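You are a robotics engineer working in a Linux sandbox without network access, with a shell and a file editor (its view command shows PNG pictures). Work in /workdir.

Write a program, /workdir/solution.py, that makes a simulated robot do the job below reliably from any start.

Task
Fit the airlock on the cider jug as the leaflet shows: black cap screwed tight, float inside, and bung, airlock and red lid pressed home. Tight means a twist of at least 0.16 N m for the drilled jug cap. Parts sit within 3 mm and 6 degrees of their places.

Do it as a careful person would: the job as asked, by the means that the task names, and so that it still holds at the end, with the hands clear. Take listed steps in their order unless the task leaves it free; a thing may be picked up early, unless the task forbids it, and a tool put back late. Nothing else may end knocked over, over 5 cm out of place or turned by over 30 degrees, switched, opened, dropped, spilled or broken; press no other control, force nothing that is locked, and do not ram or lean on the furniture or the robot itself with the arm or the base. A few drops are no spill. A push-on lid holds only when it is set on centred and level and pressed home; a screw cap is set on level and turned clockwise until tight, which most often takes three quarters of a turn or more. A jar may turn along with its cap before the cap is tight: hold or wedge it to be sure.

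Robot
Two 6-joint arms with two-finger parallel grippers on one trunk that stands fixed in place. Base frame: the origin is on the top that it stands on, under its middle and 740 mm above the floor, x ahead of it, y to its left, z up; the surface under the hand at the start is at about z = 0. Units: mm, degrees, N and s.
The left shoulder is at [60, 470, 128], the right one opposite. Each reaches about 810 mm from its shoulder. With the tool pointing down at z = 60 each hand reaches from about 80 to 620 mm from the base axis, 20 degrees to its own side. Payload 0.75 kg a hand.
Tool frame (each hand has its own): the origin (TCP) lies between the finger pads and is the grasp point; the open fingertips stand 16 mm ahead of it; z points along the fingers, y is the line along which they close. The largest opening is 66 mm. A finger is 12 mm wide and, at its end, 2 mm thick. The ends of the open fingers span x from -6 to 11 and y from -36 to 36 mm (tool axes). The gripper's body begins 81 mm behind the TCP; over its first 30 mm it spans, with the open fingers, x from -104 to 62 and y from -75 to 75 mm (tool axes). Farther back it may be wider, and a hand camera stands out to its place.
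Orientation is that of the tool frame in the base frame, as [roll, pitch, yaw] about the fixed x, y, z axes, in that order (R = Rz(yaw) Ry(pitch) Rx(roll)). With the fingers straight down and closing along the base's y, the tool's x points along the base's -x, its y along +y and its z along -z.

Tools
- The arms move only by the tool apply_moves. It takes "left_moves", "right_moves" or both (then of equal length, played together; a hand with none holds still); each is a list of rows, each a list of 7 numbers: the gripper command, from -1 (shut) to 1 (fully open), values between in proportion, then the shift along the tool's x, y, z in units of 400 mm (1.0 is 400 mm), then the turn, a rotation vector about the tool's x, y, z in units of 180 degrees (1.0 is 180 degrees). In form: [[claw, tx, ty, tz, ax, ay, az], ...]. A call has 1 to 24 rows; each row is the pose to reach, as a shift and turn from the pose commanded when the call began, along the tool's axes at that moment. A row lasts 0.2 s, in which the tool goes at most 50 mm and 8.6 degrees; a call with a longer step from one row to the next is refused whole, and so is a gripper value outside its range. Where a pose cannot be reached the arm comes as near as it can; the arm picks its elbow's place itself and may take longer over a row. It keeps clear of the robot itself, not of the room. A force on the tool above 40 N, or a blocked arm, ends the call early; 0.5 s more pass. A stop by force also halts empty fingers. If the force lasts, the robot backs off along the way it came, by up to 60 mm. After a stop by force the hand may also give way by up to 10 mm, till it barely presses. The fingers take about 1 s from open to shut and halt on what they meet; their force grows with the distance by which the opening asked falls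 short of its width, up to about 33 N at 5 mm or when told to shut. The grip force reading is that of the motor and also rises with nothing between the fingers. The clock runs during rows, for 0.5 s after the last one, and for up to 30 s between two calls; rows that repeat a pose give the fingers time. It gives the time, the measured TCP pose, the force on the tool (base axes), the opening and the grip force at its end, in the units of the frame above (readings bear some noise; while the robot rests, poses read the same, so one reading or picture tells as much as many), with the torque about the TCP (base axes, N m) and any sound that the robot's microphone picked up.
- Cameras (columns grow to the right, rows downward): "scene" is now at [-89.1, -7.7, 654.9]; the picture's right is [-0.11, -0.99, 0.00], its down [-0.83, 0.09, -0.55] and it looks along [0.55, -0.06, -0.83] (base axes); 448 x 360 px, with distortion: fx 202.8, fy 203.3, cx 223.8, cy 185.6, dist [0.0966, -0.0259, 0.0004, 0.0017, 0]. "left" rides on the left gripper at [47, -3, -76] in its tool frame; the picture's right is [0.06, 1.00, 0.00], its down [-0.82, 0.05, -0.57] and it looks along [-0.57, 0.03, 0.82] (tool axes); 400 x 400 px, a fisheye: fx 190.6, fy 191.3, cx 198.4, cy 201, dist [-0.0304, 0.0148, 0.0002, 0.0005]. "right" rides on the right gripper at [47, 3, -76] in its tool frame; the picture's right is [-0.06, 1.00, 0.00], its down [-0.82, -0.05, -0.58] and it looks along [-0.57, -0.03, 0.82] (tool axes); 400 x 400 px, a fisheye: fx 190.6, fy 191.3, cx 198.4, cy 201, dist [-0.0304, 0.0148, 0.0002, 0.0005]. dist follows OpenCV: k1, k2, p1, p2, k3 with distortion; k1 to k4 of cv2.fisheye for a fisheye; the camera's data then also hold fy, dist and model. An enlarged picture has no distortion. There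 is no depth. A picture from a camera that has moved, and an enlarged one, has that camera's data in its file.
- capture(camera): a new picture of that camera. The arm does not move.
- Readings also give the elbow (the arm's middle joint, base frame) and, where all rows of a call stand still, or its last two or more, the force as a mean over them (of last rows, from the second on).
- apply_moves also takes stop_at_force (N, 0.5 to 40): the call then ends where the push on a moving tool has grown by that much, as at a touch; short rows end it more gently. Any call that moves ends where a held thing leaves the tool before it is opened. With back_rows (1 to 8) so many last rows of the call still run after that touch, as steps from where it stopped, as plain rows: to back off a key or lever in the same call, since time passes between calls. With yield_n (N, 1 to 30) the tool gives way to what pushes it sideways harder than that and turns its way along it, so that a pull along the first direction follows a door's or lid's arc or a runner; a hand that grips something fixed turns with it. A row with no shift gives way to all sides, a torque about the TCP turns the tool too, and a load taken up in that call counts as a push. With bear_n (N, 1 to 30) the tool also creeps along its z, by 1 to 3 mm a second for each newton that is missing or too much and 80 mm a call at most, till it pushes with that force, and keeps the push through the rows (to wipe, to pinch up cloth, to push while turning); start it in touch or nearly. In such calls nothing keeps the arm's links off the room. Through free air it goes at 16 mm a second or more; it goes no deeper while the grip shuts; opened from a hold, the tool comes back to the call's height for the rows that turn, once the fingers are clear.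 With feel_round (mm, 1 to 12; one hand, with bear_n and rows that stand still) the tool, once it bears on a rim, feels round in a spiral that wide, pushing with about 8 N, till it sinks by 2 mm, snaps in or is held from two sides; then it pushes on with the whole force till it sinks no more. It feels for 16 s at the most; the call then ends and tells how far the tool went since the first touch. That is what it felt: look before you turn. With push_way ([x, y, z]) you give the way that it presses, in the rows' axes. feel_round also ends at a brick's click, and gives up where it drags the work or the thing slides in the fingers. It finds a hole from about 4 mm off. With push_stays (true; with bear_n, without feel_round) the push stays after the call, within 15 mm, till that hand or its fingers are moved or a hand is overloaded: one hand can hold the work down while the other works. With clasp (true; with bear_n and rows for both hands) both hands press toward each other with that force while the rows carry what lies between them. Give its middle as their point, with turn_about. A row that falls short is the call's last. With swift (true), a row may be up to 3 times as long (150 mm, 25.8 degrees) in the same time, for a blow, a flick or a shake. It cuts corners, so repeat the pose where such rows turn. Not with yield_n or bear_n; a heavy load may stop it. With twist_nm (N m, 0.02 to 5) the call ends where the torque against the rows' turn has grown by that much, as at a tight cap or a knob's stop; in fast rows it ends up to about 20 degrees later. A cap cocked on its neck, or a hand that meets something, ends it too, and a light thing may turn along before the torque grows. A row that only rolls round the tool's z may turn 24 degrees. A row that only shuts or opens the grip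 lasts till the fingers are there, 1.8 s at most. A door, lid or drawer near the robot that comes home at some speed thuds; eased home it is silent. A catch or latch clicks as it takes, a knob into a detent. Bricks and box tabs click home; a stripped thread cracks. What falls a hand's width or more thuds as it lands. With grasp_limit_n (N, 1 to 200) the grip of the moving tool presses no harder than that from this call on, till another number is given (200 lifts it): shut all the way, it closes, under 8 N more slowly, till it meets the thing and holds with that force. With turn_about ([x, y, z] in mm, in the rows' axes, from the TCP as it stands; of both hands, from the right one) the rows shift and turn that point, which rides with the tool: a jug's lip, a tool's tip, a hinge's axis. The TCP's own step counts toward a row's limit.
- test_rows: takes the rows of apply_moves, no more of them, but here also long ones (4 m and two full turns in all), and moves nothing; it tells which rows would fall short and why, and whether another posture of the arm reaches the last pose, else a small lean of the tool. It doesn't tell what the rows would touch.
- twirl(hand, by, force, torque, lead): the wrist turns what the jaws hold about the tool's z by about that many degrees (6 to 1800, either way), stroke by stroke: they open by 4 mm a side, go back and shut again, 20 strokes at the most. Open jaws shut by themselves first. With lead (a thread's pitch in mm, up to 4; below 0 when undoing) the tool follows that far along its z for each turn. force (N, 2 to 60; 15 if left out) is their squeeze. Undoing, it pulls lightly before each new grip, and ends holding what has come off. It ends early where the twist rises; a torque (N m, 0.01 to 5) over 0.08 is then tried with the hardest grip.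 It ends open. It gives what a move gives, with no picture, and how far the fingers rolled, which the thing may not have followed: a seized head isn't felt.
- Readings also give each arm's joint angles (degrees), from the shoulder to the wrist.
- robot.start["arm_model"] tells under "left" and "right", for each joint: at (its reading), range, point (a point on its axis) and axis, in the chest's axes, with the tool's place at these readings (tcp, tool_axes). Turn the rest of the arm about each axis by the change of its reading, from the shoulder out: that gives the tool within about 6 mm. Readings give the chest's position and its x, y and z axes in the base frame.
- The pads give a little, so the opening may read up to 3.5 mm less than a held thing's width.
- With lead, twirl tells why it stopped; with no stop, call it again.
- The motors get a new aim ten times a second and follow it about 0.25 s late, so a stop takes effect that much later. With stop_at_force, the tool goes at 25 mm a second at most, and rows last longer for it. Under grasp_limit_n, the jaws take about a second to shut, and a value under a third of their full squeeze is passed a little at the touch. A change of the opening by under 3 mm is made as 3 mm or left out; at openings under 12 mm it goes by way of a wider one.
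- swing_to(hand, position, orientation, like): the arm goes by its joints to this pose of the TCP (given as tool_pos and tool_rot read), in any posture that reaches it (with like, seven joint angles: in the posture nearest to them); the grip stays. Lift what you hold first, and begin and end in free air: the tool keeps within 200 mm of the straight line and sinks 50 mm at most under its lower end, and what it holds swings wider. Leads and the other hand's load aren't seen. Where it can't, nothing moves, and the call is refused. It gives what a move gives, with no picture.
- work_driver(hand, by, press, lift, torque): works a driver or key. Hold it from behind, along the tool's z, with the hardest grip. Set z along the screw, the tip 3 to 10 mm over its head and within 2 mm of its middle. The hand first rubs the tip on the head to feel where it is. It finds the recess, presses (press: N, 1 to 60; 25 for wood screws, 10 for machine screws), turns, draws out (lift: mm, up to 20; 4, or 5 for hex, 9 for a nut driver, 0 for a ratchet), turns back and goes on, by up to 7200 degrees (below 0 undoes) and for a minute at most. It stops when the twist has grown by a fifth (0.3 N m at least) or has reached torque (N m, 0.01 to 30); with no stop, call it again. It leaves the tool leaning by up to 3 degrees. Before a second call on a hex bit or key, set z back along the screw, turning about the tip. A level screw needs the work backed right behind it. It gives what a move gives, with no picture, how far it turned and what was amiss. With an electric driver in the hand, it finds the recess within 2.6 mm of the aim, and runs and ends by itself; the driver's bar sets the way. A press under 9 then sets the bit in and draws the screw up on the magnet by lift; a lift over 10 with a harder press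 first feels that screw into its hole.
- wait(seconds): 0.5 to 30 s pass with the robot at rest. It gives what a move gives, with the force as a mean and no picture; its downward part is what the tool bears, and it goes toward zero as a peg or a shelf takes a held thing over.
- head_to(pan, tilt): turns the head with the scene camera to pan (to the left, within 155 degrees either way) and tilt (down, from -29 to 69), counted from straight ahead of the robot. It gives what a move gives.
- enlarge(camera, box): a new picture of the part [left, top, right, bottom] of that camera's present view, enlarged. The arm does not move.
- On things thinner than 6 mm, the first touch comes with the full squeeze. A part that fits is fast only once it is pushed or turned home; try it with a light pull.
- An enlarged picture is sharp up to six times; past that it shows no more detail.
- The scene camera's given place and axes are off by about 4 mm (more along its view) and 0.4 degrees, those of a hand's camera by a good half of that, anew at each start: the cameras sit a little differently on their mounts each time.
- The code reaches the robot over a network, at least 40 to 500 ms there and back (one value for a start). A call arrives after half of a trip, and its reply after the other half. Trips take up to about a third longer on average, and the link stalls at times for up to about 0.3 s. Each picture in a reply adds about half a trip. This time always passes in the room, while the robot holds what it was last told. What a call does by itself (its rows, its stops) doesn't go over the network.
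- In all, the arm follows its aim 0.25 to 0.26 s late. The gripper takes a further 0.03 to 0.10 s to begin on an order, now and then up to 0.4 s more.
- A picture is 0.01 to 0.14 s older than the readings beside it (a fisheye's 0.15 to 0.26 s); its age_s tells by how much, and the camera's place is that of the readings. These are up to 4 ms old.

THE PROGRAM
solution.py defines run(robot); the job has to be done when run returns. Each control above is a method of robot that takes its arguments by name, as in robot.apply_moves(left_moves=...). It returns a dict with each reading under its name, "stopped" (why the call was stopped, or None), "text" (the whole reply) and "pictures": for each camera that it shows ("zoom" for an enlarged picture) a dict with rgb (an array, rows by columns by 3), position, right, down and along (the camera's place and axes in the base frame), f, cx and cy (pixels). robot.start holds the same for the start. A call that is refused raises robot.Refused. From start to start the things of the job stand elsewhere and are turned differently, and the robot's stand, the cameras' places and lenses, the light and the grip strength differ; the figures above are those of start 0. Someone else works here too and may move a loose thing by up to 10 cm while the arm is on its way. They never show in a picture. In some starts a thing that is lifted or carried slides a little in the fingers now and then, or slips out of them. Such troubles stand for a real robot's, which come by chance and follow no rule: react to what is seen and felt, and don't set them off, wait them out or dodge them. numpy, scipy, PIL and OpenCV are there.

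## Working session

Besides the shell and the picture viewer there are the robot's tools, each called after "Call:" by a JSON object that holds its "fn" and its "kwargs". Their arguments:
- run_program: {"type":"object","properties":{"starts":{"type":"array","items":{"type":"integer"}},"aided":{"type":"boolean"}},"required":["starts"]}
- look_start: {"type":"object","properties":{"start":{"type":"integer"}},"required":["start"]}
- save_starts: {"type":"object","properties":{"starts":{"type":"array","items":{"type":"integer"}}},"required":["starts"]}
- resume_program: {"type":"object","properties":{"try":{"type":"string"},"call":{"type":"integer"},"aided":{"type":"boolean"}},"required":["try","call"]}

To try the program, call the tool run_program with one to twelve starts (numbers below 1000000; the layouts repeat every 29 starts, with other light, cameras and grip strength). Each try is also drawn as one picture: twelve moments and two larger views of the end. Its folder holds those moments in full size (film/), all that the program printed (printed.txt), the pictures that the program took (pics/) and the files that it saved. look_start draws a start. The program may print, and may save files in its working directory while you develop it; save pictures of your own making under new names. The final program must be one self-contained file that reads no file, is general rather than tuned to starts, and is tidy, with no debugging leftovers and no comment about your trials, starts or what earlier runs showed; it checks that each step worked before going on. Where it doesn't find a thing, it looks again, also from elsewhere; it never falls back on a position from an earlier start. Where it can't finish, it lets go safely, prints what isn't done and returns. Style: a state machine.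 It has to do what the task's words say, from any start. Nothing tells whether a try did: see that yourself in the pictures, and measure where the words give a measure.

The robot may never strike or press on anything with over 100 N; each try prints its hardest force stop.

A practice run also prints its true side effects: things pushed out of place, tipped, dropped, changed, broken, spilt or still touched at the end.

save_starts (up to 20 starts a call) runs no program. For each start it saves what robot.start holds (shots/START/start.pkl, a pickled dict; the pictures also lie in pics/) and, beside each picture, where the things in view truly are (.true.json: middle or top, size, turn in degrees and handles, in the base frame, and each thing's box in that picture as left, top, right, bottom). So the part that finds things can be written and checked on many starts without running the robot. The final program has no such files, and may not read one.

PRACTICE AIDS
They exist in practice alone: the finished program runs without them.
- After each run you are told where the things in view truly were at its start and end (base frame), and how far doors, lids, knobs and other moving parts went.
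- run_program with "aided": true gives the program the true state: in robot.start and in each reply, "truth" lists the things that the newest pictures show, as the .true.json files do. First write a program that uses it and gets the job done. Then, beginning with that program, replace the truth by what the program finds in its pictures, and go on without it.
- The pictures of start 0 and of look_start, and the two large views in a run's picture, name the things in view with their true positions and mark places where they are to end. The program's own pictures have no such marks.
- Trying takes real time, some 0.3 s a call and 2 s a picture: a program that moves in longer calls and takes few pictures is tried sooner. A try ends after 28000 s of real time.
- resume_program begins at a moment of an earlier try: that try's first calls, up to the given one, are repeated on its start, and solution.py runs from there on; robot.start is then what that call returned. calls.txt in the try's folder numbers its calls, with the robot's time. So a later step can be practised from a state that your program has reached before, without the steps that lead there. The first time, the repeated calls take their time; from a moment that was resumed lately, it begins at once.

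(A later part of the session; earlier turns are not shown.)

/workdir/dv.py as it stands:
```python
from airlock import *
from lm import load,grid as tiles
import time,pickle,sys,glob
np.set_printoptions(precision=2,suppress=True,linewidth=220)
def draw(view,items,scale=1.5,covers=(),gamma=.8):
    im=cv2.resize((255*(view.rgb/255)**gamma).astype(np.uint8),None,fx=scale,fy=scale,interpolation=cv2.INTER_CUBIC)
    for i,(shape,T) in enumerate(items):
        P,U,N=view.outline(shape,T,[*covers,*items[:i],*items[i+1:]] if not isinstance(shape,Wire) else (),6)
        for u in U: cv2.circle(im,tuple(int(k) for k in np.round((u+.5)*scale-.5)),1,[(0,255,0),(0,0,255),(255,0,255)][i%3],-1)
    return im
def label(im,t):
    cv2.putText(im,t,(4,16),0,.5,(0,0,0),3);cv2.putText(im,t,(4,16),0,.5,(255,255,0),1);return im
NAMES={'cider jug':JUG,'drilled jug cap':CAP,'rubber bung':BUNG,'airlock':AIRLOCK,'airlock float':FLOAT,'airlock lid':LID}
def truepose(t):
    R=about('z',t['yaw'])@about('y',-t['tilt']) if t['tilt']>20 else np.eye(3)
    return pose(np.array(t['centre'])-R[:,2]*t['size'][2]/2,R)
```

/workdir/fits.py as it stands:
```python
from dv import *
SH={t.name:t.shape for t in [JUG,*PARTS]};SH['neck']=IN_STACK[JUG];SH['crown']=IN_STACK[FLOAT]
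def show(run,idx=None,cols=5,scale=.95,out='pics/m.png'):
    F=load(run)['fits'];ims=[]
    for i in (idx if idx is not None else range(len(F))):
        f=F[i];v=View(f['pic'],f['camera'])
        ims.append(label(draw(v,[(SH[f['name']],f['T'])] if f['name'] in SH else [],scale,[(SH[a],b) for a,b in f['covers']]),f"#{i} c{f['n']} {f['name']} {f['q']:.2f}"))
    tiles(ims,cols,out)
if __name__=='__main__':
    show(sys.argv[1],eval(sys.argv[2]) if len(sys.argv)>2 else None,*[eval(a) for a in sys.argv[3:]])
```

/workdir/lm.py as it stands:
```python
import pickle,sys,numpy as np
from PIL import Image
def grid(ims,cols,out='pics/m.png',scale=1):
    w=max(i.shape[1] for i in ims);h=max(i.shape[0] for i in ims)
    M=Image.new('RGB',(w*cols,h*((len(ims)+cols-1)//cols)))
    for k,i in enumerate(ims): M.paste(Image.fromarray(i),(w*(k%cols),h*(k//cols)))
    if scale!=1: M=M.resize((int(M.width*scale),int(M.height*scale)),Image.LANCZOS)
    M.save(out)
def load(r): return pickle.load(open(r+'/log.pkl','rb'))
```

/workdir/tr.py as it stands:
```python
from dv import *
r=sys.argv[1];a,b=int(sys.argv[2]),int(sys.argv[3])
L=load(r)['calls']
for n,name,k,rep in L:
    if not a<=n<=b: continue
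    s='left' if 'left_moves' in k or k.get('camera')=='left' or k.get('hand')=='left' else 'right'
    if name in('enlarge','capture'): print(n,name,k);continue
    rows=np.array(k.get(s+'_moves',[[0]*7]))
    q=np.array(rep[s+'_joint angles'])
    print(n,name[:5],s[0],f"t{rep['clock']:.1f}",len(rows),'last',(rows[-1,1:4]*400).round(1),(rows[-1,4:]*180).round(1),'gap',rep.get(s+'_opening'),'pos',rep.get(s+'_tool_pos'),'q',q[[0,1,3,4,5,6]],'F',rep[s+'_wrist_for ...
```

```bash
cd /workdir && awk '/^> set_on    bung/,/^> back_off/' runs/019_start153/log.txt | cut -c1-170 | head -50; python3 tr.py runs/019_start153 172 184 | cut -c1-190;python3 tr.py runs/019_start153 203 236 | cut -c1-190
```

```text
> set_on    bung r c157 t198 gap 19.4 F [ 0.6  1.7 -3.4] q [ 23.  -6.  94.  39.  92. -88.] off [ 1.4  0.9 34.2]
   fit#15 c158 bung q=0.80 shift [-0.1  0.3 -0.2] tilt [-0.1  0.4 -0. ]
   fit#16 c160 black cap q=0.90 shift [0.4 1.3 0. ] tilt [-0.1  0.2 -0. ]
   fit#17 c161 bung q=0.83 shift [ 0.  -0.1  0. ] tilt [ 0.1 -0.   0. ]
   fit#18 c166 black cap q=0.91 shift [-0.  -0.3  0.6] tilt [-0.3  0.5 -0. ]
> press     bung r c178 t217 gap 24.4 F [-0.2  0.5 10. ] q [ 23.  -6. 102.  40.  86. -93.] off [0.  1.  0.4]
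   !! call 180 heard snap
   !! call 181 heard pop
> inspect   bung r c183 t223 gap 47.3 F [ 0.1 -0.6 -4.4] q [ 23.  -7.  96.  39.  90. -90.]
   fit#19 c185 bung q=0.82 shift [-0.4 -0.9  1.7] tilt [-0.3  0.9 -0. ]
   proud 2.3
> plan      lock r c185 t224 gap 47.3 F [-3.2 -1.4 -4.3] q [ 23.  -7.  95.  39.  91. -89.]
> pick      lock r c185 t224 gap 47.3 F [-3.2 -1.4 -4.3] q [ 23.  -7.  95.  39.  91. -89.]
   watch#8 c187 0.15
   watch#9 c189 0.21
   watch#10 c191 0.15
   watch#11 c193 0.21
   fit#20 c195 airlock q=0.74 shift [ 6.6 -0.8 -3.9] tilt [ 0.6 -0.6 -0. ]
   fit#21 c197 airlock q=0.86 shift [-1.  -1.1  2.1] tilt [ 0.3 -0.3  1.3]
   fit#22 c202 airlock q=0.83 shift [-1.5 -2.9 -0. ] tilt [ 0.4 -0.4  1.9]
> carry     lock r c202 t238 gap 33.9 F [ 1.2  1.9 -5.1] q [70. 46. 49. 16. 91. 20.] off [-182.1  232.5 -158.5]
   watch#12 c204 0.06
   watch#13 c206 0.12
   fit#23 c208 bung q=0.88 shift [-2.2  2.   1.2] tilt [-0.2  0.1 -0. ]
> set_on    lock r c208 t246 gap 33.9 F [7.2 2.  1.3] q [  11.   -5.  104.   76.   99. -102.] off [ 3.5 -3.5 43.9]
   fit#24 c209 airlock q=0.76 shift [ 0.7 -2.4  0.7] tilt [-0.8  3.5 -0.1]
   fit#25 c212 bung q=0.87 shift [-0.8  0.9 -0.1] tilt [-0.1  0.2 -0. ]
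   fit#26 c213 airlock q=0.76 shift [ 1.3 -3.6 -5.1] tilt [-0.3 -0.4 -0. ]
   fit#27 c218 bung q=0.86 shift [ 0.4 -0.6  0.6] tilt [-0.2  0.5 -0. ]
> press     lock r c226 t262 gap 33.9 F [-4.9 -0.7  5. ] q [  12.   -4.  111.   79.   97. -110.] off [ 0.3 -0.3 12.8]
   !! call 228 heard snap
   !! call 231 heard thud
> inspect   lock r c231 t268 gap 55.9 F [ 0.1  0.8 -4.5] q [ 12.  -6. 101.  80.  99. -99.]
   fit#28 c233 airlock q=0.38 shift [-1.6  3.3 -1.3] tilt [-0.  0. -0.]
   TROUBLE inspect c233: Trouble('the airlock is not where it was')
   proud 11.3
> back_off  lock r c233 t269 gap 55.9 F [1.9 1.1 3.2] q [  12.   -6.  102.   80.   99. -100.]
172 apply r t210.5 2 last [2.4 0.  2.7] [ 0.   0.  -0.7] gap 24.4 pos [309.4, -226.2, 258.6] q [ 23.1  -6.1  99.8  39.3  87.5 -92. ] F [1.1, 2.1, 5.4]
173 apply r t211.5 2 last [ 1.5 -0.2  1.4] [ 0.1  0.  -0. ] gap 24.4 pos [309.6, -225.8, 256.6] q [ 23.1  -6.1 100.2  39.4  87.1 -92.5] F [0.3, 1.0, 4.9]
174 apply r t212.5 2 last [1.6 0.1 1.2] [-0.   0.1  0.2] gap 24.4 pos [309.7, -225.7, 254.8] q [ 23.1  -6.1 100.6  39.4  86.8 -92.7] F [-0.8, 0.7, 5.1]
175 apply r t213.5 2 last [1.7 0.1 1.2] [0.  0.1 0.2] gap 24.4 pos [309.5, -225.6, 251.8] q [ 23.2  -6.  101.   39.4  86.4 -93. ] F [0.4, 1.1, 5.0]
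176 apply r t214.6 2 last [ 2.9 -0.8  0.8] [ 0.3 -0.  -0.1] gap 24.4 pos [309.7, -225.3, 251.6] q [ 23.1  -6.1 101.2  39.6  86.2 -93.1] F [3.6, 2.9, 9.0]
177 apply r t215.6 2 last [1.9 0.5 0.9] [-0.2  0.3  0. ] gap 24.4 pos [309.5, -225.3, 251.5] q [ 23.   -6.3 101.5  39.7  85.9 -93.4] F [3.8, 3.1, 10.6]
178 apply r t216.6 2 last [1.9 0.5 0.9] [-0.5  0.3  0.5] gap 24.4 pos [309.5, -225.4, 251.5] q [ 23.   -6.4 101.6  39.7  85.7 -93.1] F [-0.2, 0.5, 10.0]
179 apply r t217.6 2 last [6.3 0.5 4.5] [-0.8  0.7  0.6] gap 24.4 pos [309.3, -225.6, 251.4] q [ 23.   -6.4 101.6  39.7  85.8 -93. ] F [-2.9, 2.9, 15.5]
180 apply r t218.7 2 last [5.3 1.  4.9] [-1.   0.6  0.5] gap 24.2 pos [309.3, -225.3, 250.5] q [ 23.   -6.2 101.6  39.8  85.9 -93.2] F [0.4, 2.9, 22.1]
181 apply r t219.9 3 last [-22.2  -0.9 -14.9] [ 3.2 -2.6 -2.4] gap 24.2 pos [309.5, -225.6, 251.7] q [ 23.   -6.2 101.5  39.9  86.  -93.3] F [-3.6, 0.4, -0.9]
182 apply r t221.1 1 last [ 0. -0.  0.] [-0. -0.  0.] gap 47.3 pos [309.7, -225.9, 251.5] q [ 23.   -6.2 101.5  39.7  86.  -93.3] F [-2.8, -1.2, -0.7]
183 apply r t222.6 3 last [-20.7   0.6 -26.3] [ 0.6  0.3 -0.7] gap 47.3 pos [310.4, -226.5, 279.4] q [ 23.   -6.5  96.3  39.1  90.1 -89.8] F [0.1, -0.6, -4.4]
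184 apply r t223.9 2 last [ 0.  -0.7 -1.1] [-0.9  0.3  0.7] gap 47.3 pos [309.1, -227.8, 283.7] q [ 23.   -6.5  95.4  39.   91.2 -89.2] F [-3.2, -1.4, -4.3]
203 apply r t240.5 4 last [ 51.4 -28.2 -54. ] [ -1.4  -1.3 -25.4] gap 33.9 pos [190.1, -1.5, 133.6] q [67.6 29.8 66.9 16.9 88.2 -9. ] F [4.1, 12.0, 0.6]
204 capture {'camera': 'scene'}
205 apply r t241.8 2 last [ 30.6 -11.8 -50.6] [-2.5 -2.3 -9.4] gap 33.9 pos [211.3, -35.8, 180.4] q [ 62.5  22.5  70.2  19.5  91.7 -22.1] F [5.0, 10.5, 1.7]
206 capture {'camera': 'scene'}
207 apply r t245.6 14 last [ 165.3  -56.3 -199. ] [ -1.1 -66.6 -35.6] gap 33.9 pos [312.7, -228.1, 341.9] q [  10.6   -4.7  103.6   75.7   98.9 -102.2] F [7.2, 2.0, 1.3]
208 enlarge {'camera': 'right', 'box': [59, 0, 312, 253]}
209 enlarge {'camera': 'right', 'box': [52, 12, 332, 292]}
210 apply r t247.2 2 last [2.4 2.9 6.8] [ 0.1 -4.3 -0.8] gap 33.9 pos [309.7, -226.1, 338.8] q [  10.6   -4.7  107.    79.3   98.8 -105.5] F [8.0, 0.6, 1.5]
211 apply r t248.2 2 last [-1.6 -0.1  2.3] [ 0.  -0.4 -0.2] gap 33.9 pos [309.4, -223.7, 339.9] q [  10.9   -4.8  107.3   80.    98.3 -106. ] F [7.7, 0.1, 1.2]
212 enlarge {'camera': 'right', 'box': [96, 0, 279, 182]}
213 enlarge {'camera': 'right', 'box': [53, 9, 333, 289]}
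214 apply r t250.2 3 last [21.6 -0.   6.6] [-0.9  1.1  1.4] gap 33.9 pos [304.9, -218.4, 323.2] q [  12.1   -4.4  109.6   79.1   97.1 -108. ] F [0.3, -0.7, 3.7]
215 apply r t251.2 2 last [-3.3 -3.7 -5.9] [ 0.8 -0.2 -0.5] gap 33.9 pos [307.4, -219.2, 323.0] q [  11.8   -4.1  109.3   79.1   97.2 -108. ] F [-3.2, -0.2, -1.3]
216 apply r t252.4 2 last [-7.8  3.8 -0. ] [ 0.1 -0.1 -1.2] gap 33.9 pos [307.0, -220.4, 326.2] q [  11.7   -4.1  109.    79.4   97.8 -108. ] F [0.6, 0.6, -3.5]
217 apply r t253.4 2 last [3.6 1.8 3.6] [-0.1 -0.1  1. ] gap 33.9 pos [307.5, -220.2, 326.5] q [  11.7   -4.3  109.1   79.5   97.4 -108. ] F [6.9, 0.5, 0.4]
218 enlarge {'camera': 'right', 'box': [116, 0, 255, 138]}
219 apply r t254.7 2 last [ 8.8 -1.2  0.5] [-0.9  0.4  0.8] gap 33.9 pos [306.3, -220.5, 322.7] q [  11.7   -4.3  109.6   79.    97.4 -108.5] F [0.7, -0.2, 3.1]
220 apply r t255.8 2 last [-3.8 -2.3 -0.1] [-0.  -0.2 -0.4] gap 33.9 pos [306.5, -219.4, 321.1] q [  11.9   -3.9  109.5   79.    97.4 -108.3] F [-6.0, -1.1, -1.6]
221 apply r t256.8 2 last [-8.5  2.9 -0.8] [ 0.4 -0.  -1.4] gap 33.9 pos [306.0, -219.2, 326.3] q [  11.9   -4.2  109.    79.4   97.6 -108.1] F [2.4, 0.2, -2.0]
222 apply r t257.8 2 last [11.2 -3.7 -3. ] [ 0.8 -0.2  2.1] gap 33.9 pos [307.3, -219.7, 323.0] q [  11.8   -4.   109.5   79.4   97.4 -108.3] F [0.5, 0.7, 2.0]
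223 apply r t258.9 2 last [4.5 1.1 0.7] [-0.2  0.6 -0.3] gap 33.9 pos [307.0, -220.0, 317.6] q [  11.7   -3.8  110.2   78.9   97.1 -109.1] F [-1.6, 0.7, 1.5]
224 apply r t259.9 2 last [4.3 0.3 1.2] [-0.1 -0.5  0. ] gap 33.9 pos [306.8, -219.9, 317.2] q [  11.7   -3.7  110.4   79.3   97.3 -109.8] F [0.2, 0.3, 5.9]
225 apply r t260.9 2 last [2.5 0.6 2.4] [-0.4  0.3  0.2] gap 33.9 pos [306.9, -219.9, 317.1] q [  11.7   -3.7  110.8   79.8   97.2 -110.3] F [2.8, -1.3, 8.0]
226 apply r t261.9 2 last [-0.6 -1.6  0. ] [-0.2  0.7 -0.3] gap 33.9 pos [307.1, -220.1, 317.2] q [  11.7   -3.7  110.5   79.4   97.3 -110.1] F [-4.9, -0.7, 5.0]
227 apply r t262.9 2 last [8.  1.1 1.3] [-0.5  0.9  1. ] gap 33.9 pos [306.4, -219.1, 316.5] q [  11.9   -3.6  110.3   79.1   97.2 -110.1] F [-1.0, -1.6, 10.7]
228 apply r t264.0 2 last [ 8.5 -0.6  0.5] [-0.1  1.   1. ] gap 33.9 pos [306.7, -218.7, 315.9] q [  12.    -3.5  110.2   79.    97.2 -109.9] F [-4.5, -1.8, 17.6]
229 apply r t265.2 3 last [-22.2   2.4  -3.9] [ 1.  -2.4 -2.9] gap 33.9 pos [306.9, -218.4, 315.7] q [  12.    -3.4  110.1   79.    97.2 -109.8] F [-0.5, 0.3, -0.7]
230 apply r t266.4 1 last [0. 0. 0.] [ 0. -0.  0.] gap 55.9 pos [307.2, -219.2, 315.2] q [  11.9   -3.4  110.1   78.7   97.2 -109.8] F [1.4, 0.9, -1.7]
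231 apply r t268.0 5 last [-63.   -0.2  -9.3] [-0.1  0.7 -0.6] gap 55.9 pos [306.5, -219.6, 372.7] q [ 12.   -5.8 101.1  79.8  99.2 -98.8] F [0.1, 0.8, -4.5]
232 apply r t269.4 2 last [15.7 -1.4  1.5] [ 0.4 -0.4  0.9] gap 55.9 pos [306.0, -220.0, 367.4] q [  11.9   -5.8  102.2   79.7   99.  -100.3] F [1.9, 1.1, 3.2]
233 enlarge {'camera': 'right', 'box': [43, 0, 323, 280]}
234 apply r t270.9 2 last [-3.9  1.3  0.2] [-0.1  0.3 -0.7] gap 55.9 pos [305.9, -220.4, 366.8] q [  11.8   -5.8  102.3   79.6   99.1 -100.4] F [-3.1, 0.4, -2.3]
235 apply r t272.5 5 last [-60.6  -1.5  -9.9] [-0.3  0.6 -0.3] gap 55.9 pos [306.3, -220.7, 423.7] q [ 11.8  -5.9  90.9  80.7 101.  -88.9] F [0.5, -0.5, -4.4]
236 apply r t277.5 22 last [ 104.3  208.7 -272.7] [107.9  30.8 100.6] gap 55.9 pos [224.7, -563.9, 362.3] q [-30.  -34.5  95.2   0.3 105.2  -0.8] F [3.2, -1.3, 3.8]
```

View /workdir/runs/019_start153/film.png

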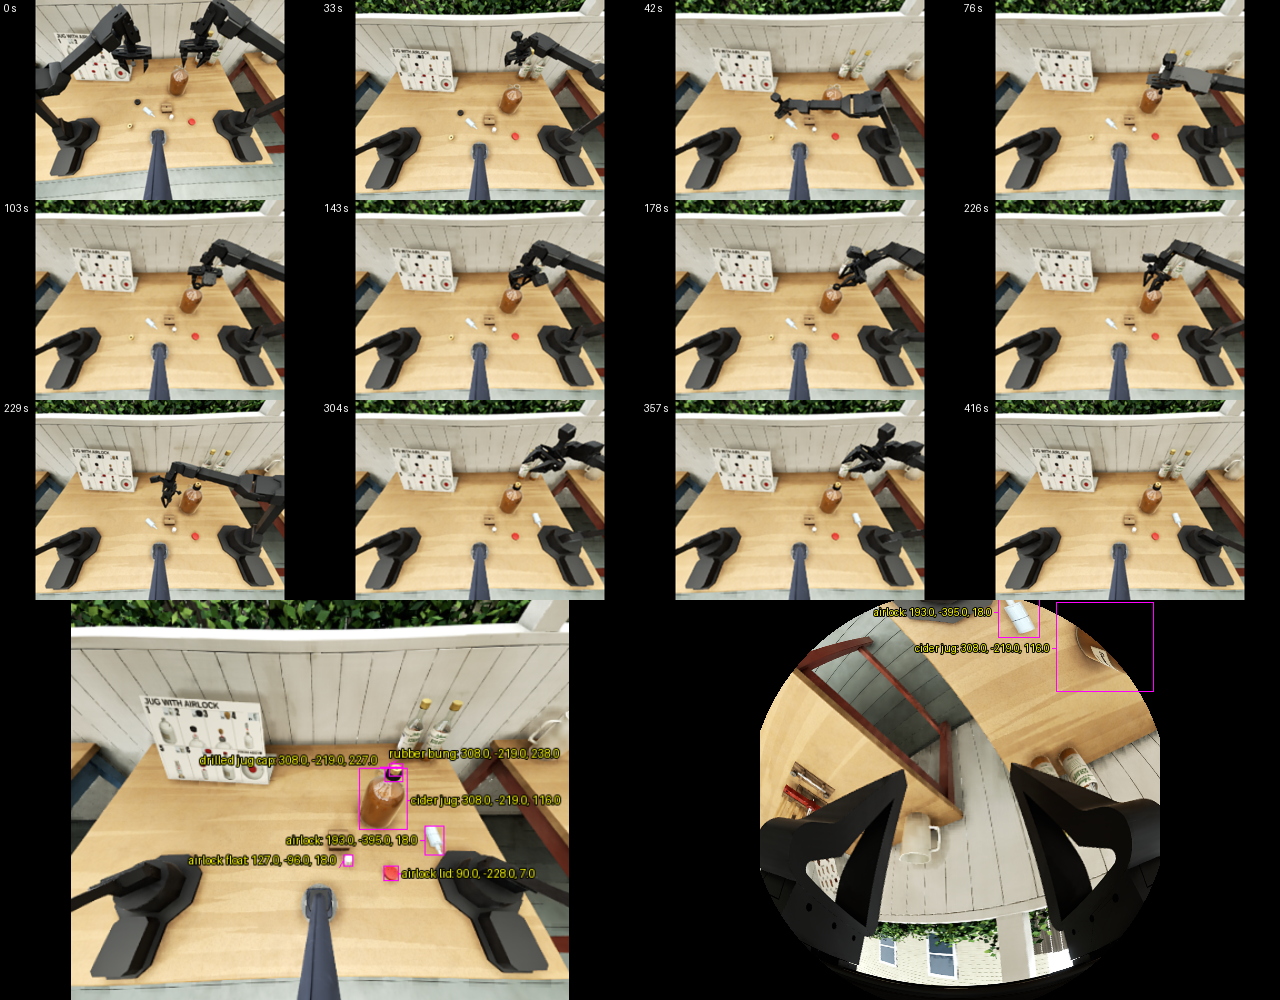

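```bash
cd /workdir && python3 fits.py runs/019_start153 "[19,22,23,24,25,26,27,28]" 4 .85; awk '/^> plan      bung/,0' runs/019_start155/log.txt | cut -c1-170 | head -42; cp pics/m.png pics/m1.png; python3 - <<'E'
import sys; sys.path.insert(0,'/workdir')
from dv import *
L=load('runs/019_start155');F=L['fits']
print([(i,f['n'],round(f['q'],2)) for i,f in enumerate(F) if f['name']=='bung'])
E
```

```text
> plan      bung l c154 t219 gap 62.1 F [ 6.2 -5.6  2.7] q [-34.  -3.  91. -35.  78.  67.]
> pick      bung l c154 t219 gap 62.1 F [ 6.2 -5.6  2.7] q [-34.  -3.  91. -35.  78.  67.]
   watch#11 c156 0.04
   watch#12 c158 0.02
   watch#13 c160 0.08
   MOVED c162 rubber bung [117.0, -41.0, 13.0]->[173.0, -30.0, 14.0]
   fit#12 c162 bung q=0.23 shift [-29.2  22.6   6.6] tilt [ 0.1 -0.1 -0. ]
   TROUBLE pick c162: Trouble('the bung is not where it was')
> back_off  bung l c162 t228 gap 47.1 F [  4.5 -12.2  -1.8] q [-68.  34.  77. -45.  75. 104.]
> survey    bung l c165 t233 gap 47.1 F [ 0.  -1.2 -4.8] q [-68.  30.  70. -43.  84.  96.]
   map#1 jug (array([318., 155., 116.]), array([0., 0., 1.]))
   map#1 airlock (array([ 490., -297.,   18.]), array([-0.5, -0.9,  0. ]))
   map#1 red lid (array([ 307., -137.,    6.]), array([0., 0., 1.]))
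   map#1 float (array([ 104., -281.,   18.]), array([0., 0., 1.]))
   map#1 block (array([ 249., -268.,    0.]), array([0., 0., 1.]))
   map#1 bung (array([169., -31.,  13.]), array([0., 0., 1.]))
> plan      bung l c174 t243 gap 47.1 F [ 0.1 -1.7 -4.4] q [ 29. -35.  96.  -0. 105.  -0.]
> pick      bung l c174 t243 gap 47.1 F [ 0.1 -1.7 -4.4] q [ 29. -35.  96.  -0. 105.  -0.]
   watch#14 c176 0.02
   watch#15 c178 0.02
   watch#16 c180 0.04
   watch#17 c182 0.01
   fit#13 c184 bung q=0.39 shift [14.3  2.9 -2.9] tilt [-0.3  0.  -0. ]
   TROUBLE pick c184: Trouble('the bung is not where it was')
> back_off  bung l c184 t259 gap 47.1 F [-2.8  8.3  1.8] q [-67.  18. 100. -39.  41.  65.]
> survey    bung l c188 t265 gap 47.1 F [ 0.  -1.4 -4.5] q [-67.  12.  84. -28.  60.  50.]
   map#2 jug (array([318., 155., 116.]), array([0., 0., 1.]))
   map#2 airlock (array([ 490., -298.,   18.]), array([-0.5, -0.9,  0. ]))
   map#2 red lid (array([ 307., -137.,    6.]), array([0., 0., 1.]))
   map#2 float (array([ 104., -281.,   18.]), array([0., 0., 1.]))
   map#2 block (array([ 249., -268.,    0.]), array([0., 0., 1.]))
   map#2 bung (array([170., -31.,  13.]), array([0., 0., 1.]))
> plan      bung l c196 t272 gap 47.1 F [2.5 0.3 2.1] q [ 29. -35.  96.  -0. 105.   0.]
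> pick      bung l c196 t272 gap 47.1 F [2.5 0.3 2.1] q [ 29. -35.  96.  -0. 105.   0.]
   watch#18 c198 0.01
   watch#19 c200 0.02
   watch#20 c202 0.04
   watch#21 c204 0.01
   fit#14 c206 bung q=0.40 shift [14.2  5.5 -1.3] tilt [ 0.   0.1 -0. ]
   TROUBLE pick c206: Trouble('the bung is not where it was')
> back_off  bung l c206 t288 gap 47.1 F [-2.8  5.6  1.4] q [-67.  18. 100. -39.  40.  65.]
> survey    bung l c210 t295 gap 47.1 F [ 1.8 -1.3 -4.6] q [-67.  11.  85. -28.  60.  50.]
[(12, 162, np.float64(0.23)), (13, 184, np.float64(0.39)), (14, 206, np.float64(0.4)), (15, 228, np.float64(0.42)), (16, 268, np.float64(0.36)), (17, 290, np.float64(0.38)), (18, 312, np.float64(0.39)), (19, 334, np.float64(0.4)), (20, 356, np.float64(0.38))]
```

View /workdir/pics/m1.png

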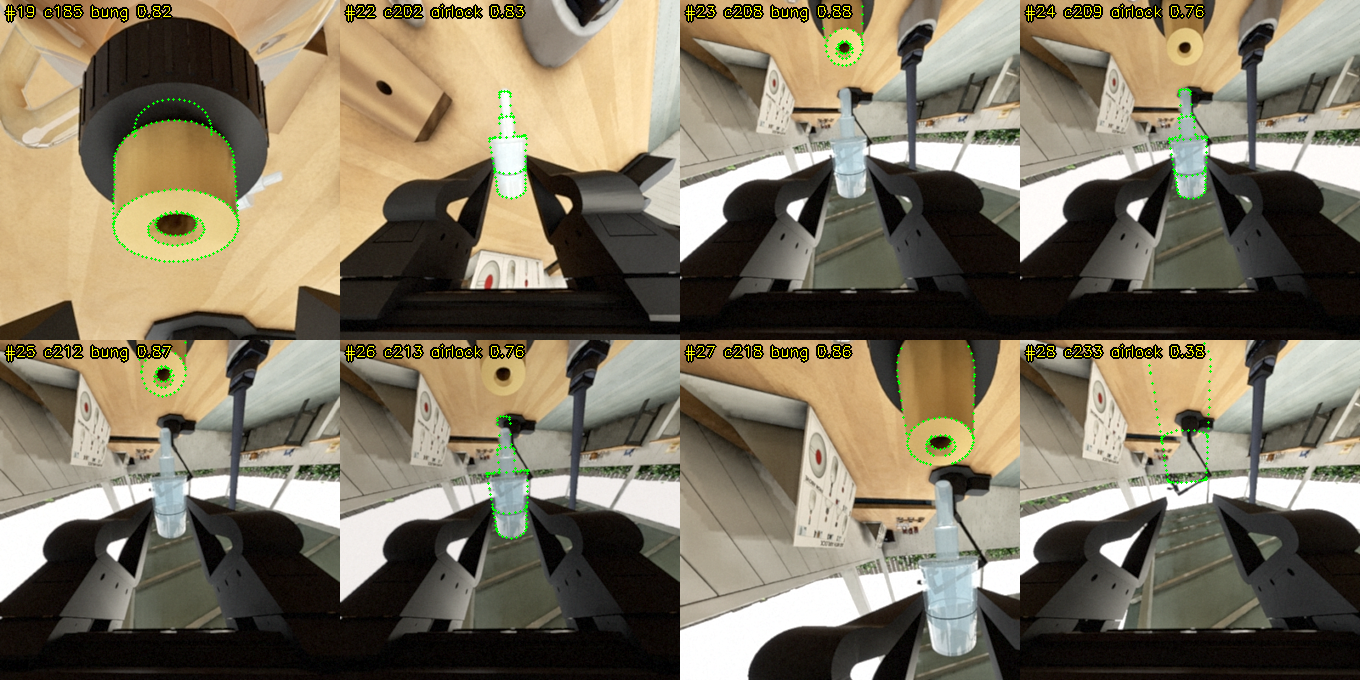

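```bash
cd /workdir && python3 - <<'E'
import sys; sys.path.insert(0,'/workdir')
from dv import *
L=load('runs/019_start153');F=L['fits'];C={c[0]:c for c in L['calls']}
o=sorted({(C[f['n']][2]['box'][2]-C[f['n']][2]['box'][0],tuple(C[f['n']][2]['box']),round(f['pic']['f']),round(f['pic']['cx']),round(f['pic']['cy']),f['pic']['rgb'].shape) for f in F})
for a in o: print(a)
E
python3 fits.py runs/019_start155 "[12,13,14,16]" 4 .85
```

```text
(101, (146, 92, 247, 194), 633, 208, 423, (400, 400, 3))
(104, (145, 81, 249, 186), 586, 205, 446, (400, 400, 3))
(108, (141, 84, 249, 192), 578, 213, 427, (400, 400, 3))
(110, (138, 74, 248, 184), 539, 220, 448, (400, 400, 3))
(110, (140, 102, 250, 212), 603, 213, 362, (400, 400, 3))
(113, (139, 63, 252, 176), 496, 210, 465, (400, 400, 3))
(115, (144, 104, 259, 219), 577, 188, 340, (400, 400, 3))
(119, (135, 50, 254, 169), 434, 213, 473, (400, 400, 3))
(124, (134, 68, 258, 192), 471, 208, 422, (400, 400, 3))
(129, (131, 74, 260, 203), 468, 210, 394, (400, 400, 3))
(139, (116, 0, 255, 138), 149, 319, 319, (400, 400, 3))
(139, (127, 109, 266, 248), 474, 206, 269, (400, 400, 3))
(139, (128, 108, 267, 248), 474, 203, 271, (400, 400, 3))
(157, (116, 20, 273, 177), 270, 211, 434, (400, 400, 3))
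(158, (114, 31, 272, 189), 295, 216, 418, (400, 400, 3))
(161, (117, 101, 278, 262), 394, 202, 254, (400, 400, 3))
(162, (116, 100, 278, 262), 390, 204, 255, (400, 400, 3))
(169, (109, 24, 278, 194), 262, 214, 409, (400, 400, 3))
(180, (107, 10, 287, 190), 133, 285, 285, (400, 400, 3))
(183, (96, 0, 279, 182), 93, 200, 200, (400, 400, 3))
(217, (76, 45, 293, 262), 217, 236, 307, (400, 400, 3))
(227, (64, 31, 291, 258), 136, 292, 292, (400, 400, 3))
(253, (59, 0, 312, 253), 93, 200, 200, (400, 400, 3))
(280, (40, 0, 320, 280), 93, 200, 200, (400, 400, 3))
(280, (42, 0, 322, 280), 93, 200, 200, (400, 400, 3))
(280, (43, 0, 323, 280), 93, 200, 200, (400, 400, 3))
(280, (44, 0, 324, 280), 93, 200, 200, (400, 400, 3))
(280, (46, 0, 326, 280), 93, 200, 200, (400, 400, 3))
(280, (52, 12, 332, 292), 93, 200, 200, (400, 400, 3))
(280, (53, 9, 333, 289), 93, 200, 200, (400, 400, 3))
(280, (55, 15, 335, 295), 93, 200, 200, (400, 400, 3))
```

View /workdir/pics/m.png

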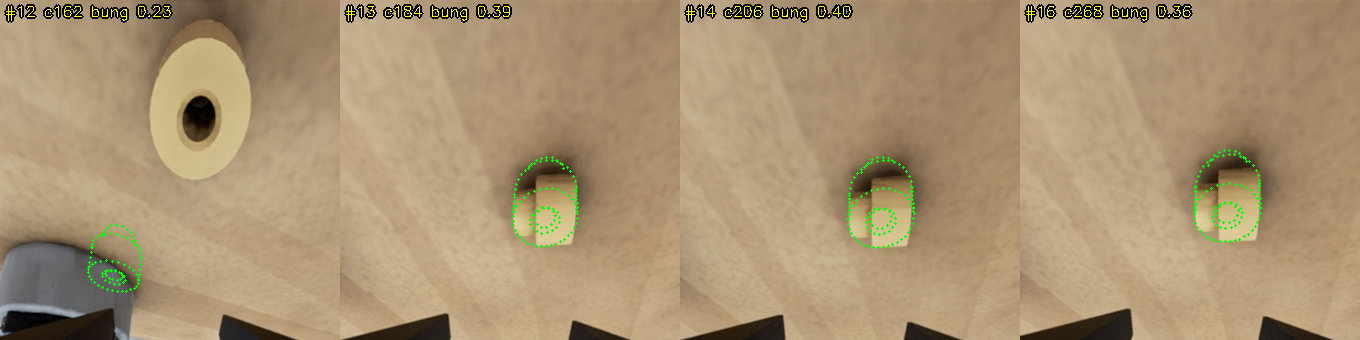

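```bash
cd /workdir && for s in 147 150 151 158; do echo == $s; grep -B12 -m1 -E "TROUBLE (carry|set_on)" runs/019_start$s/log.txt | cut -c1-150; done; grep -h watch runs/019*/log.txt | awk '{print $3}' | sort -n | awk '{a[NR]=$1} END{print NR, a[int(NR*.5)],a[int(NR*.9)],a[int(NR*.97)],a[NR-4],a[NR-3],a[NR-2],a[NR-1],a[NR]}'; grep watch runs/019_start153/log.txt | head -3; grep -h "pop\|thud\|crack" runs/019*/log.txt; grep -c "^> tamp" runs/019*/log.txt;  grep -h "   proud" runs/019*/log.txt | awk '{printf "%s ",$2}'
```

```text
== 147
> press     bung l c226 t294 gap 23.9 F [-3.8  8.9 -0.7] q [-69.  -3.  97.   1.  47.   2.] off [-0.5 -0.5  1.6]
   !! call 229 heard snap
> inspect   bung l c232 t302 gap 47.1 F [-2.1  2.2 -4.4] q [-69.  -3.  91.   1.  53.   2.]
   fit#28 c234 bung q=0.85 shift [ 0.  -0.1  0.1] tilt [ 0.1 -0.3 -0. ]
   proud 0.2
> plan      lock l c234 t304 gap 47.1 F [-1.4  2.8 -5.2] q [-69.  -3.  91.   1.  54.   2.]
> pick      lock r c234 t304 gap 66.0 F [ 2.4 -2.3  5.1] q [-30. -35.  95.  -0. 105.   0.]
   fit#29 c238 airlock q=0.88 shift [-0.3 -1.   9.3] tilt [-4.  -6.6 -2.1]
   fit#30 c241 airlock q=0.91 shift [ 1.6 -0.5  0.8] tilt [-0.2 -0.3 -0.7]
   fit#31 c248 airlock q=0.85 shift [ 1.3  0.4 -0.3] tilt [ 0.1  0.1 -0.5]
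> carry     lock r c248 t326 gap 34.1 F [ 0.7 -0.3 -4.5] q [39. 42. 57. 30. 85. 69.] off [ 122.9  -58.  -151.1]
   watch#15 c250 0.54
   TROUBLE carry c250: Trouble('the jug has been moved')
== 150
   fit#1 c25 black cap q=0.92 shift [ 0.8 -2.9  1.5] tilt [ 2.7 -4.  -0.2]
   fit#2 c32 black cap q=0.95 shift [-0.8  0.6  0.6] tilt [ 2.  -3.9 -0.2]
> carry      cap r c32 t39 gap 40.7 F [-0.1 -0.3 -4.3] q [ 77.  44.  61. -38.  67.  85.]
   watch#4 c33 0.05
   watch#5 c35 0.02
   watch#6 c37 0.07
   fit#3 c39 neck q=0.65 shift [9.3 7.5 1.8] tilt [ 0.   0.1 -0. ]
> set_on     cap r c39 t46 gap 40.7 F [3.1 6.8 2.1] q [52. -7. 98.  6. 50. -8.] off [-10.7  -2.   38.6]
   fit#4 c40 black cap q=0.96 shift [ 0.   0.1 -0.1] tilt [-0.  0. -0.]
   fit#5 c43 neck q=0.56 shift [-3.2 -6.6  4.9] tilt [ 0.8 -1.  -0. ]
   fit#6 c44 black cap q=0.97 shift [-0. -0.  0.] tilt [-0. -0. -0.]
   fit#7 c49 neck q=0.28 shift [0.7 0.6 0.4] tilt [ 0.   0.2 -0. ]
   TROUBLE set_on c49: Trouble('the jug is not where it was')
== 151
   fit#35 c265 airlock q=0.60 shift [ 1.7  3.3 -8.2] tilt [ 1.9 -1.2 -0. ]
   fit#36 c265 airlock q=0.59 shift [-0.1 -0.2 -0.9] tilt [1.6 1.  0.4]
   fit#37 c265 airlock q=0.45 shift [  1.9   4.3 -10.1] tilt [-0.4 -3.6  1.7]
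   fit#38 c265 airlock q=0.48 shift [ -8.3 -11.2   6.2] tilt [ 2.8 -0.3  0.6]
   fit#39 c267 bung q=0.93 shift [ 4.5 -2.3  0.5] tilt [ 0.5  0.  -0. ]
   fit#40 c268 airlock q=0.56 shift [ 0.5  0.3 -0.3] tilt [ 0.3 -1.6 -0. ]
   fit#41 c268 airlock q=0.56 shift [3.4 6.9 2.2] tilt [ 0.3  1.8 -0. ]
   fit#42 c268 airlock q=0.51 shift [-4.4 -2.1 -5.2] tilt [ 1.1  0.9 -0.4]
   fit#43 c268 airlock q=0.59 shift [-2.4 -3.7  2.6] tilt [-2.7 -0.7 -0.6]
   fit#44 c268 airlock q=0.48 shift [-7.  -4.8 -7.9] tilt [ 1.  -0.8  0.1]
   fit#45 c268 airlock q=0.55 shift [-2.7 -6.   1.5] tilt [-0.4  4.1  1.8]
   fit#46 c273 bung q=0.21 shift [ 0.2 -0.3 -0.2] tilt [ 0.1 -0.4 -0. ]
   TROUBLE set_on c273: Trouble('the bung is not where it was')
== 158
   fit#25 c228 bung q=0.75 shift [-0.1  0.1  0.1] tilt [ 0.  -0.1 -0. ]
   fit#26 c231 black cap q=0.90 shift [-0.1 -0.1 -0.3] tilt [-0.1  0.1 -0. ]
   fit#27 c232 bung q=0.72 shift [ 1.4 -1.2 -0.8] tilt [-0.4  0.6 -0. ]
   fit#28 c237 black cap q=0.89 shift [0.1 0.1 0.3] tilt [-0.1  0.2 -0. ]
   fit#29 c247 bung q=0.74 shift [-1.5  1.2  0.9] tilt [ 0.7 -0.4 -0. ]
   fit#30 c249 black cap q=0.93 shift [ 0.  -0.2 -0.2] tilt [-0.2  0.2 -0. ]
   fit#31 c250 bung q=0.74 shift [ 1.3 -1.1 -0.7] tilt [-0.7  0.5 -0. ]
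   fit#32 c254 black cap q=0.90 shift [0.1 0.3 0.1] tilt [-0.1  0.1 -0. ]
   fit#33 c263 bung q=0.76 shift [-1.3  1.   0.7] tilt [ 0.7 -0.5 -0. ]
   fit#34 c265 black cap q=0.88 shift [-0.1 -0.1 -0. ] tilt [-0.1  0.1 -0. ]
   fit#35 c266 bung q=0.71 shift [ 0.1 -0.1 -0.1] tilt [-0.2 -0.  -0. ]
   fit#36 c271 black cap q=0.91 shift [ 0.1  0.1 -0. ] tilt [-0.1  0.1 -0. ]
   TROUBLE set_on c280: Trouble('the bung does not go in')
382 0.09 0.21 0.24 0.32 0.32 0.32 0.54 0.98
   watch#0 c13 0.98
   watch#1 c26 0.32
   watch#2 c28 0.01
   !! call 181 heard pop
   !! call 231 heard thud
runs/019_start1/log.txt:0
runs/019_start145/log.txt:0
runs/019_start147/log.txt:0
runs/019_start150/log.txt:0
runs/019_start151/log.txt:0
runs/019_start153/log.txt:0
runs/019_start154/log.txt:0
runs/019_start155/log.txt:0
runs/019_start156/log.txt:0
runs/019_start157/log.txt:0
runs/019_start158/log.txt:0
runs/019_start25/log.txt:0
0.2 0.1 -0.0 1.3 -0.4 0.5 0.4 0.1 1.1 0.0 0.1 0.2 0.3 -0.4 -0.6 0.9 1.0 0.9 2.7 -0.7 -1.1 0.6 0.3 0.9 0.9 0.4 2.3 11.3 11.3 11.3 11.3 11.3 11.3 11.3 11.3 11.3 -0.5 0.4 0.2 2.6 0.0 0.1 0.9 0.7 0.5 0.9 -0.5 0.6 0.4 -0.1 1.6 0.3 0.7 0.3 0.1 1.8 -1.6 2.3 0.7 0.4 0.6 -0.4 
```

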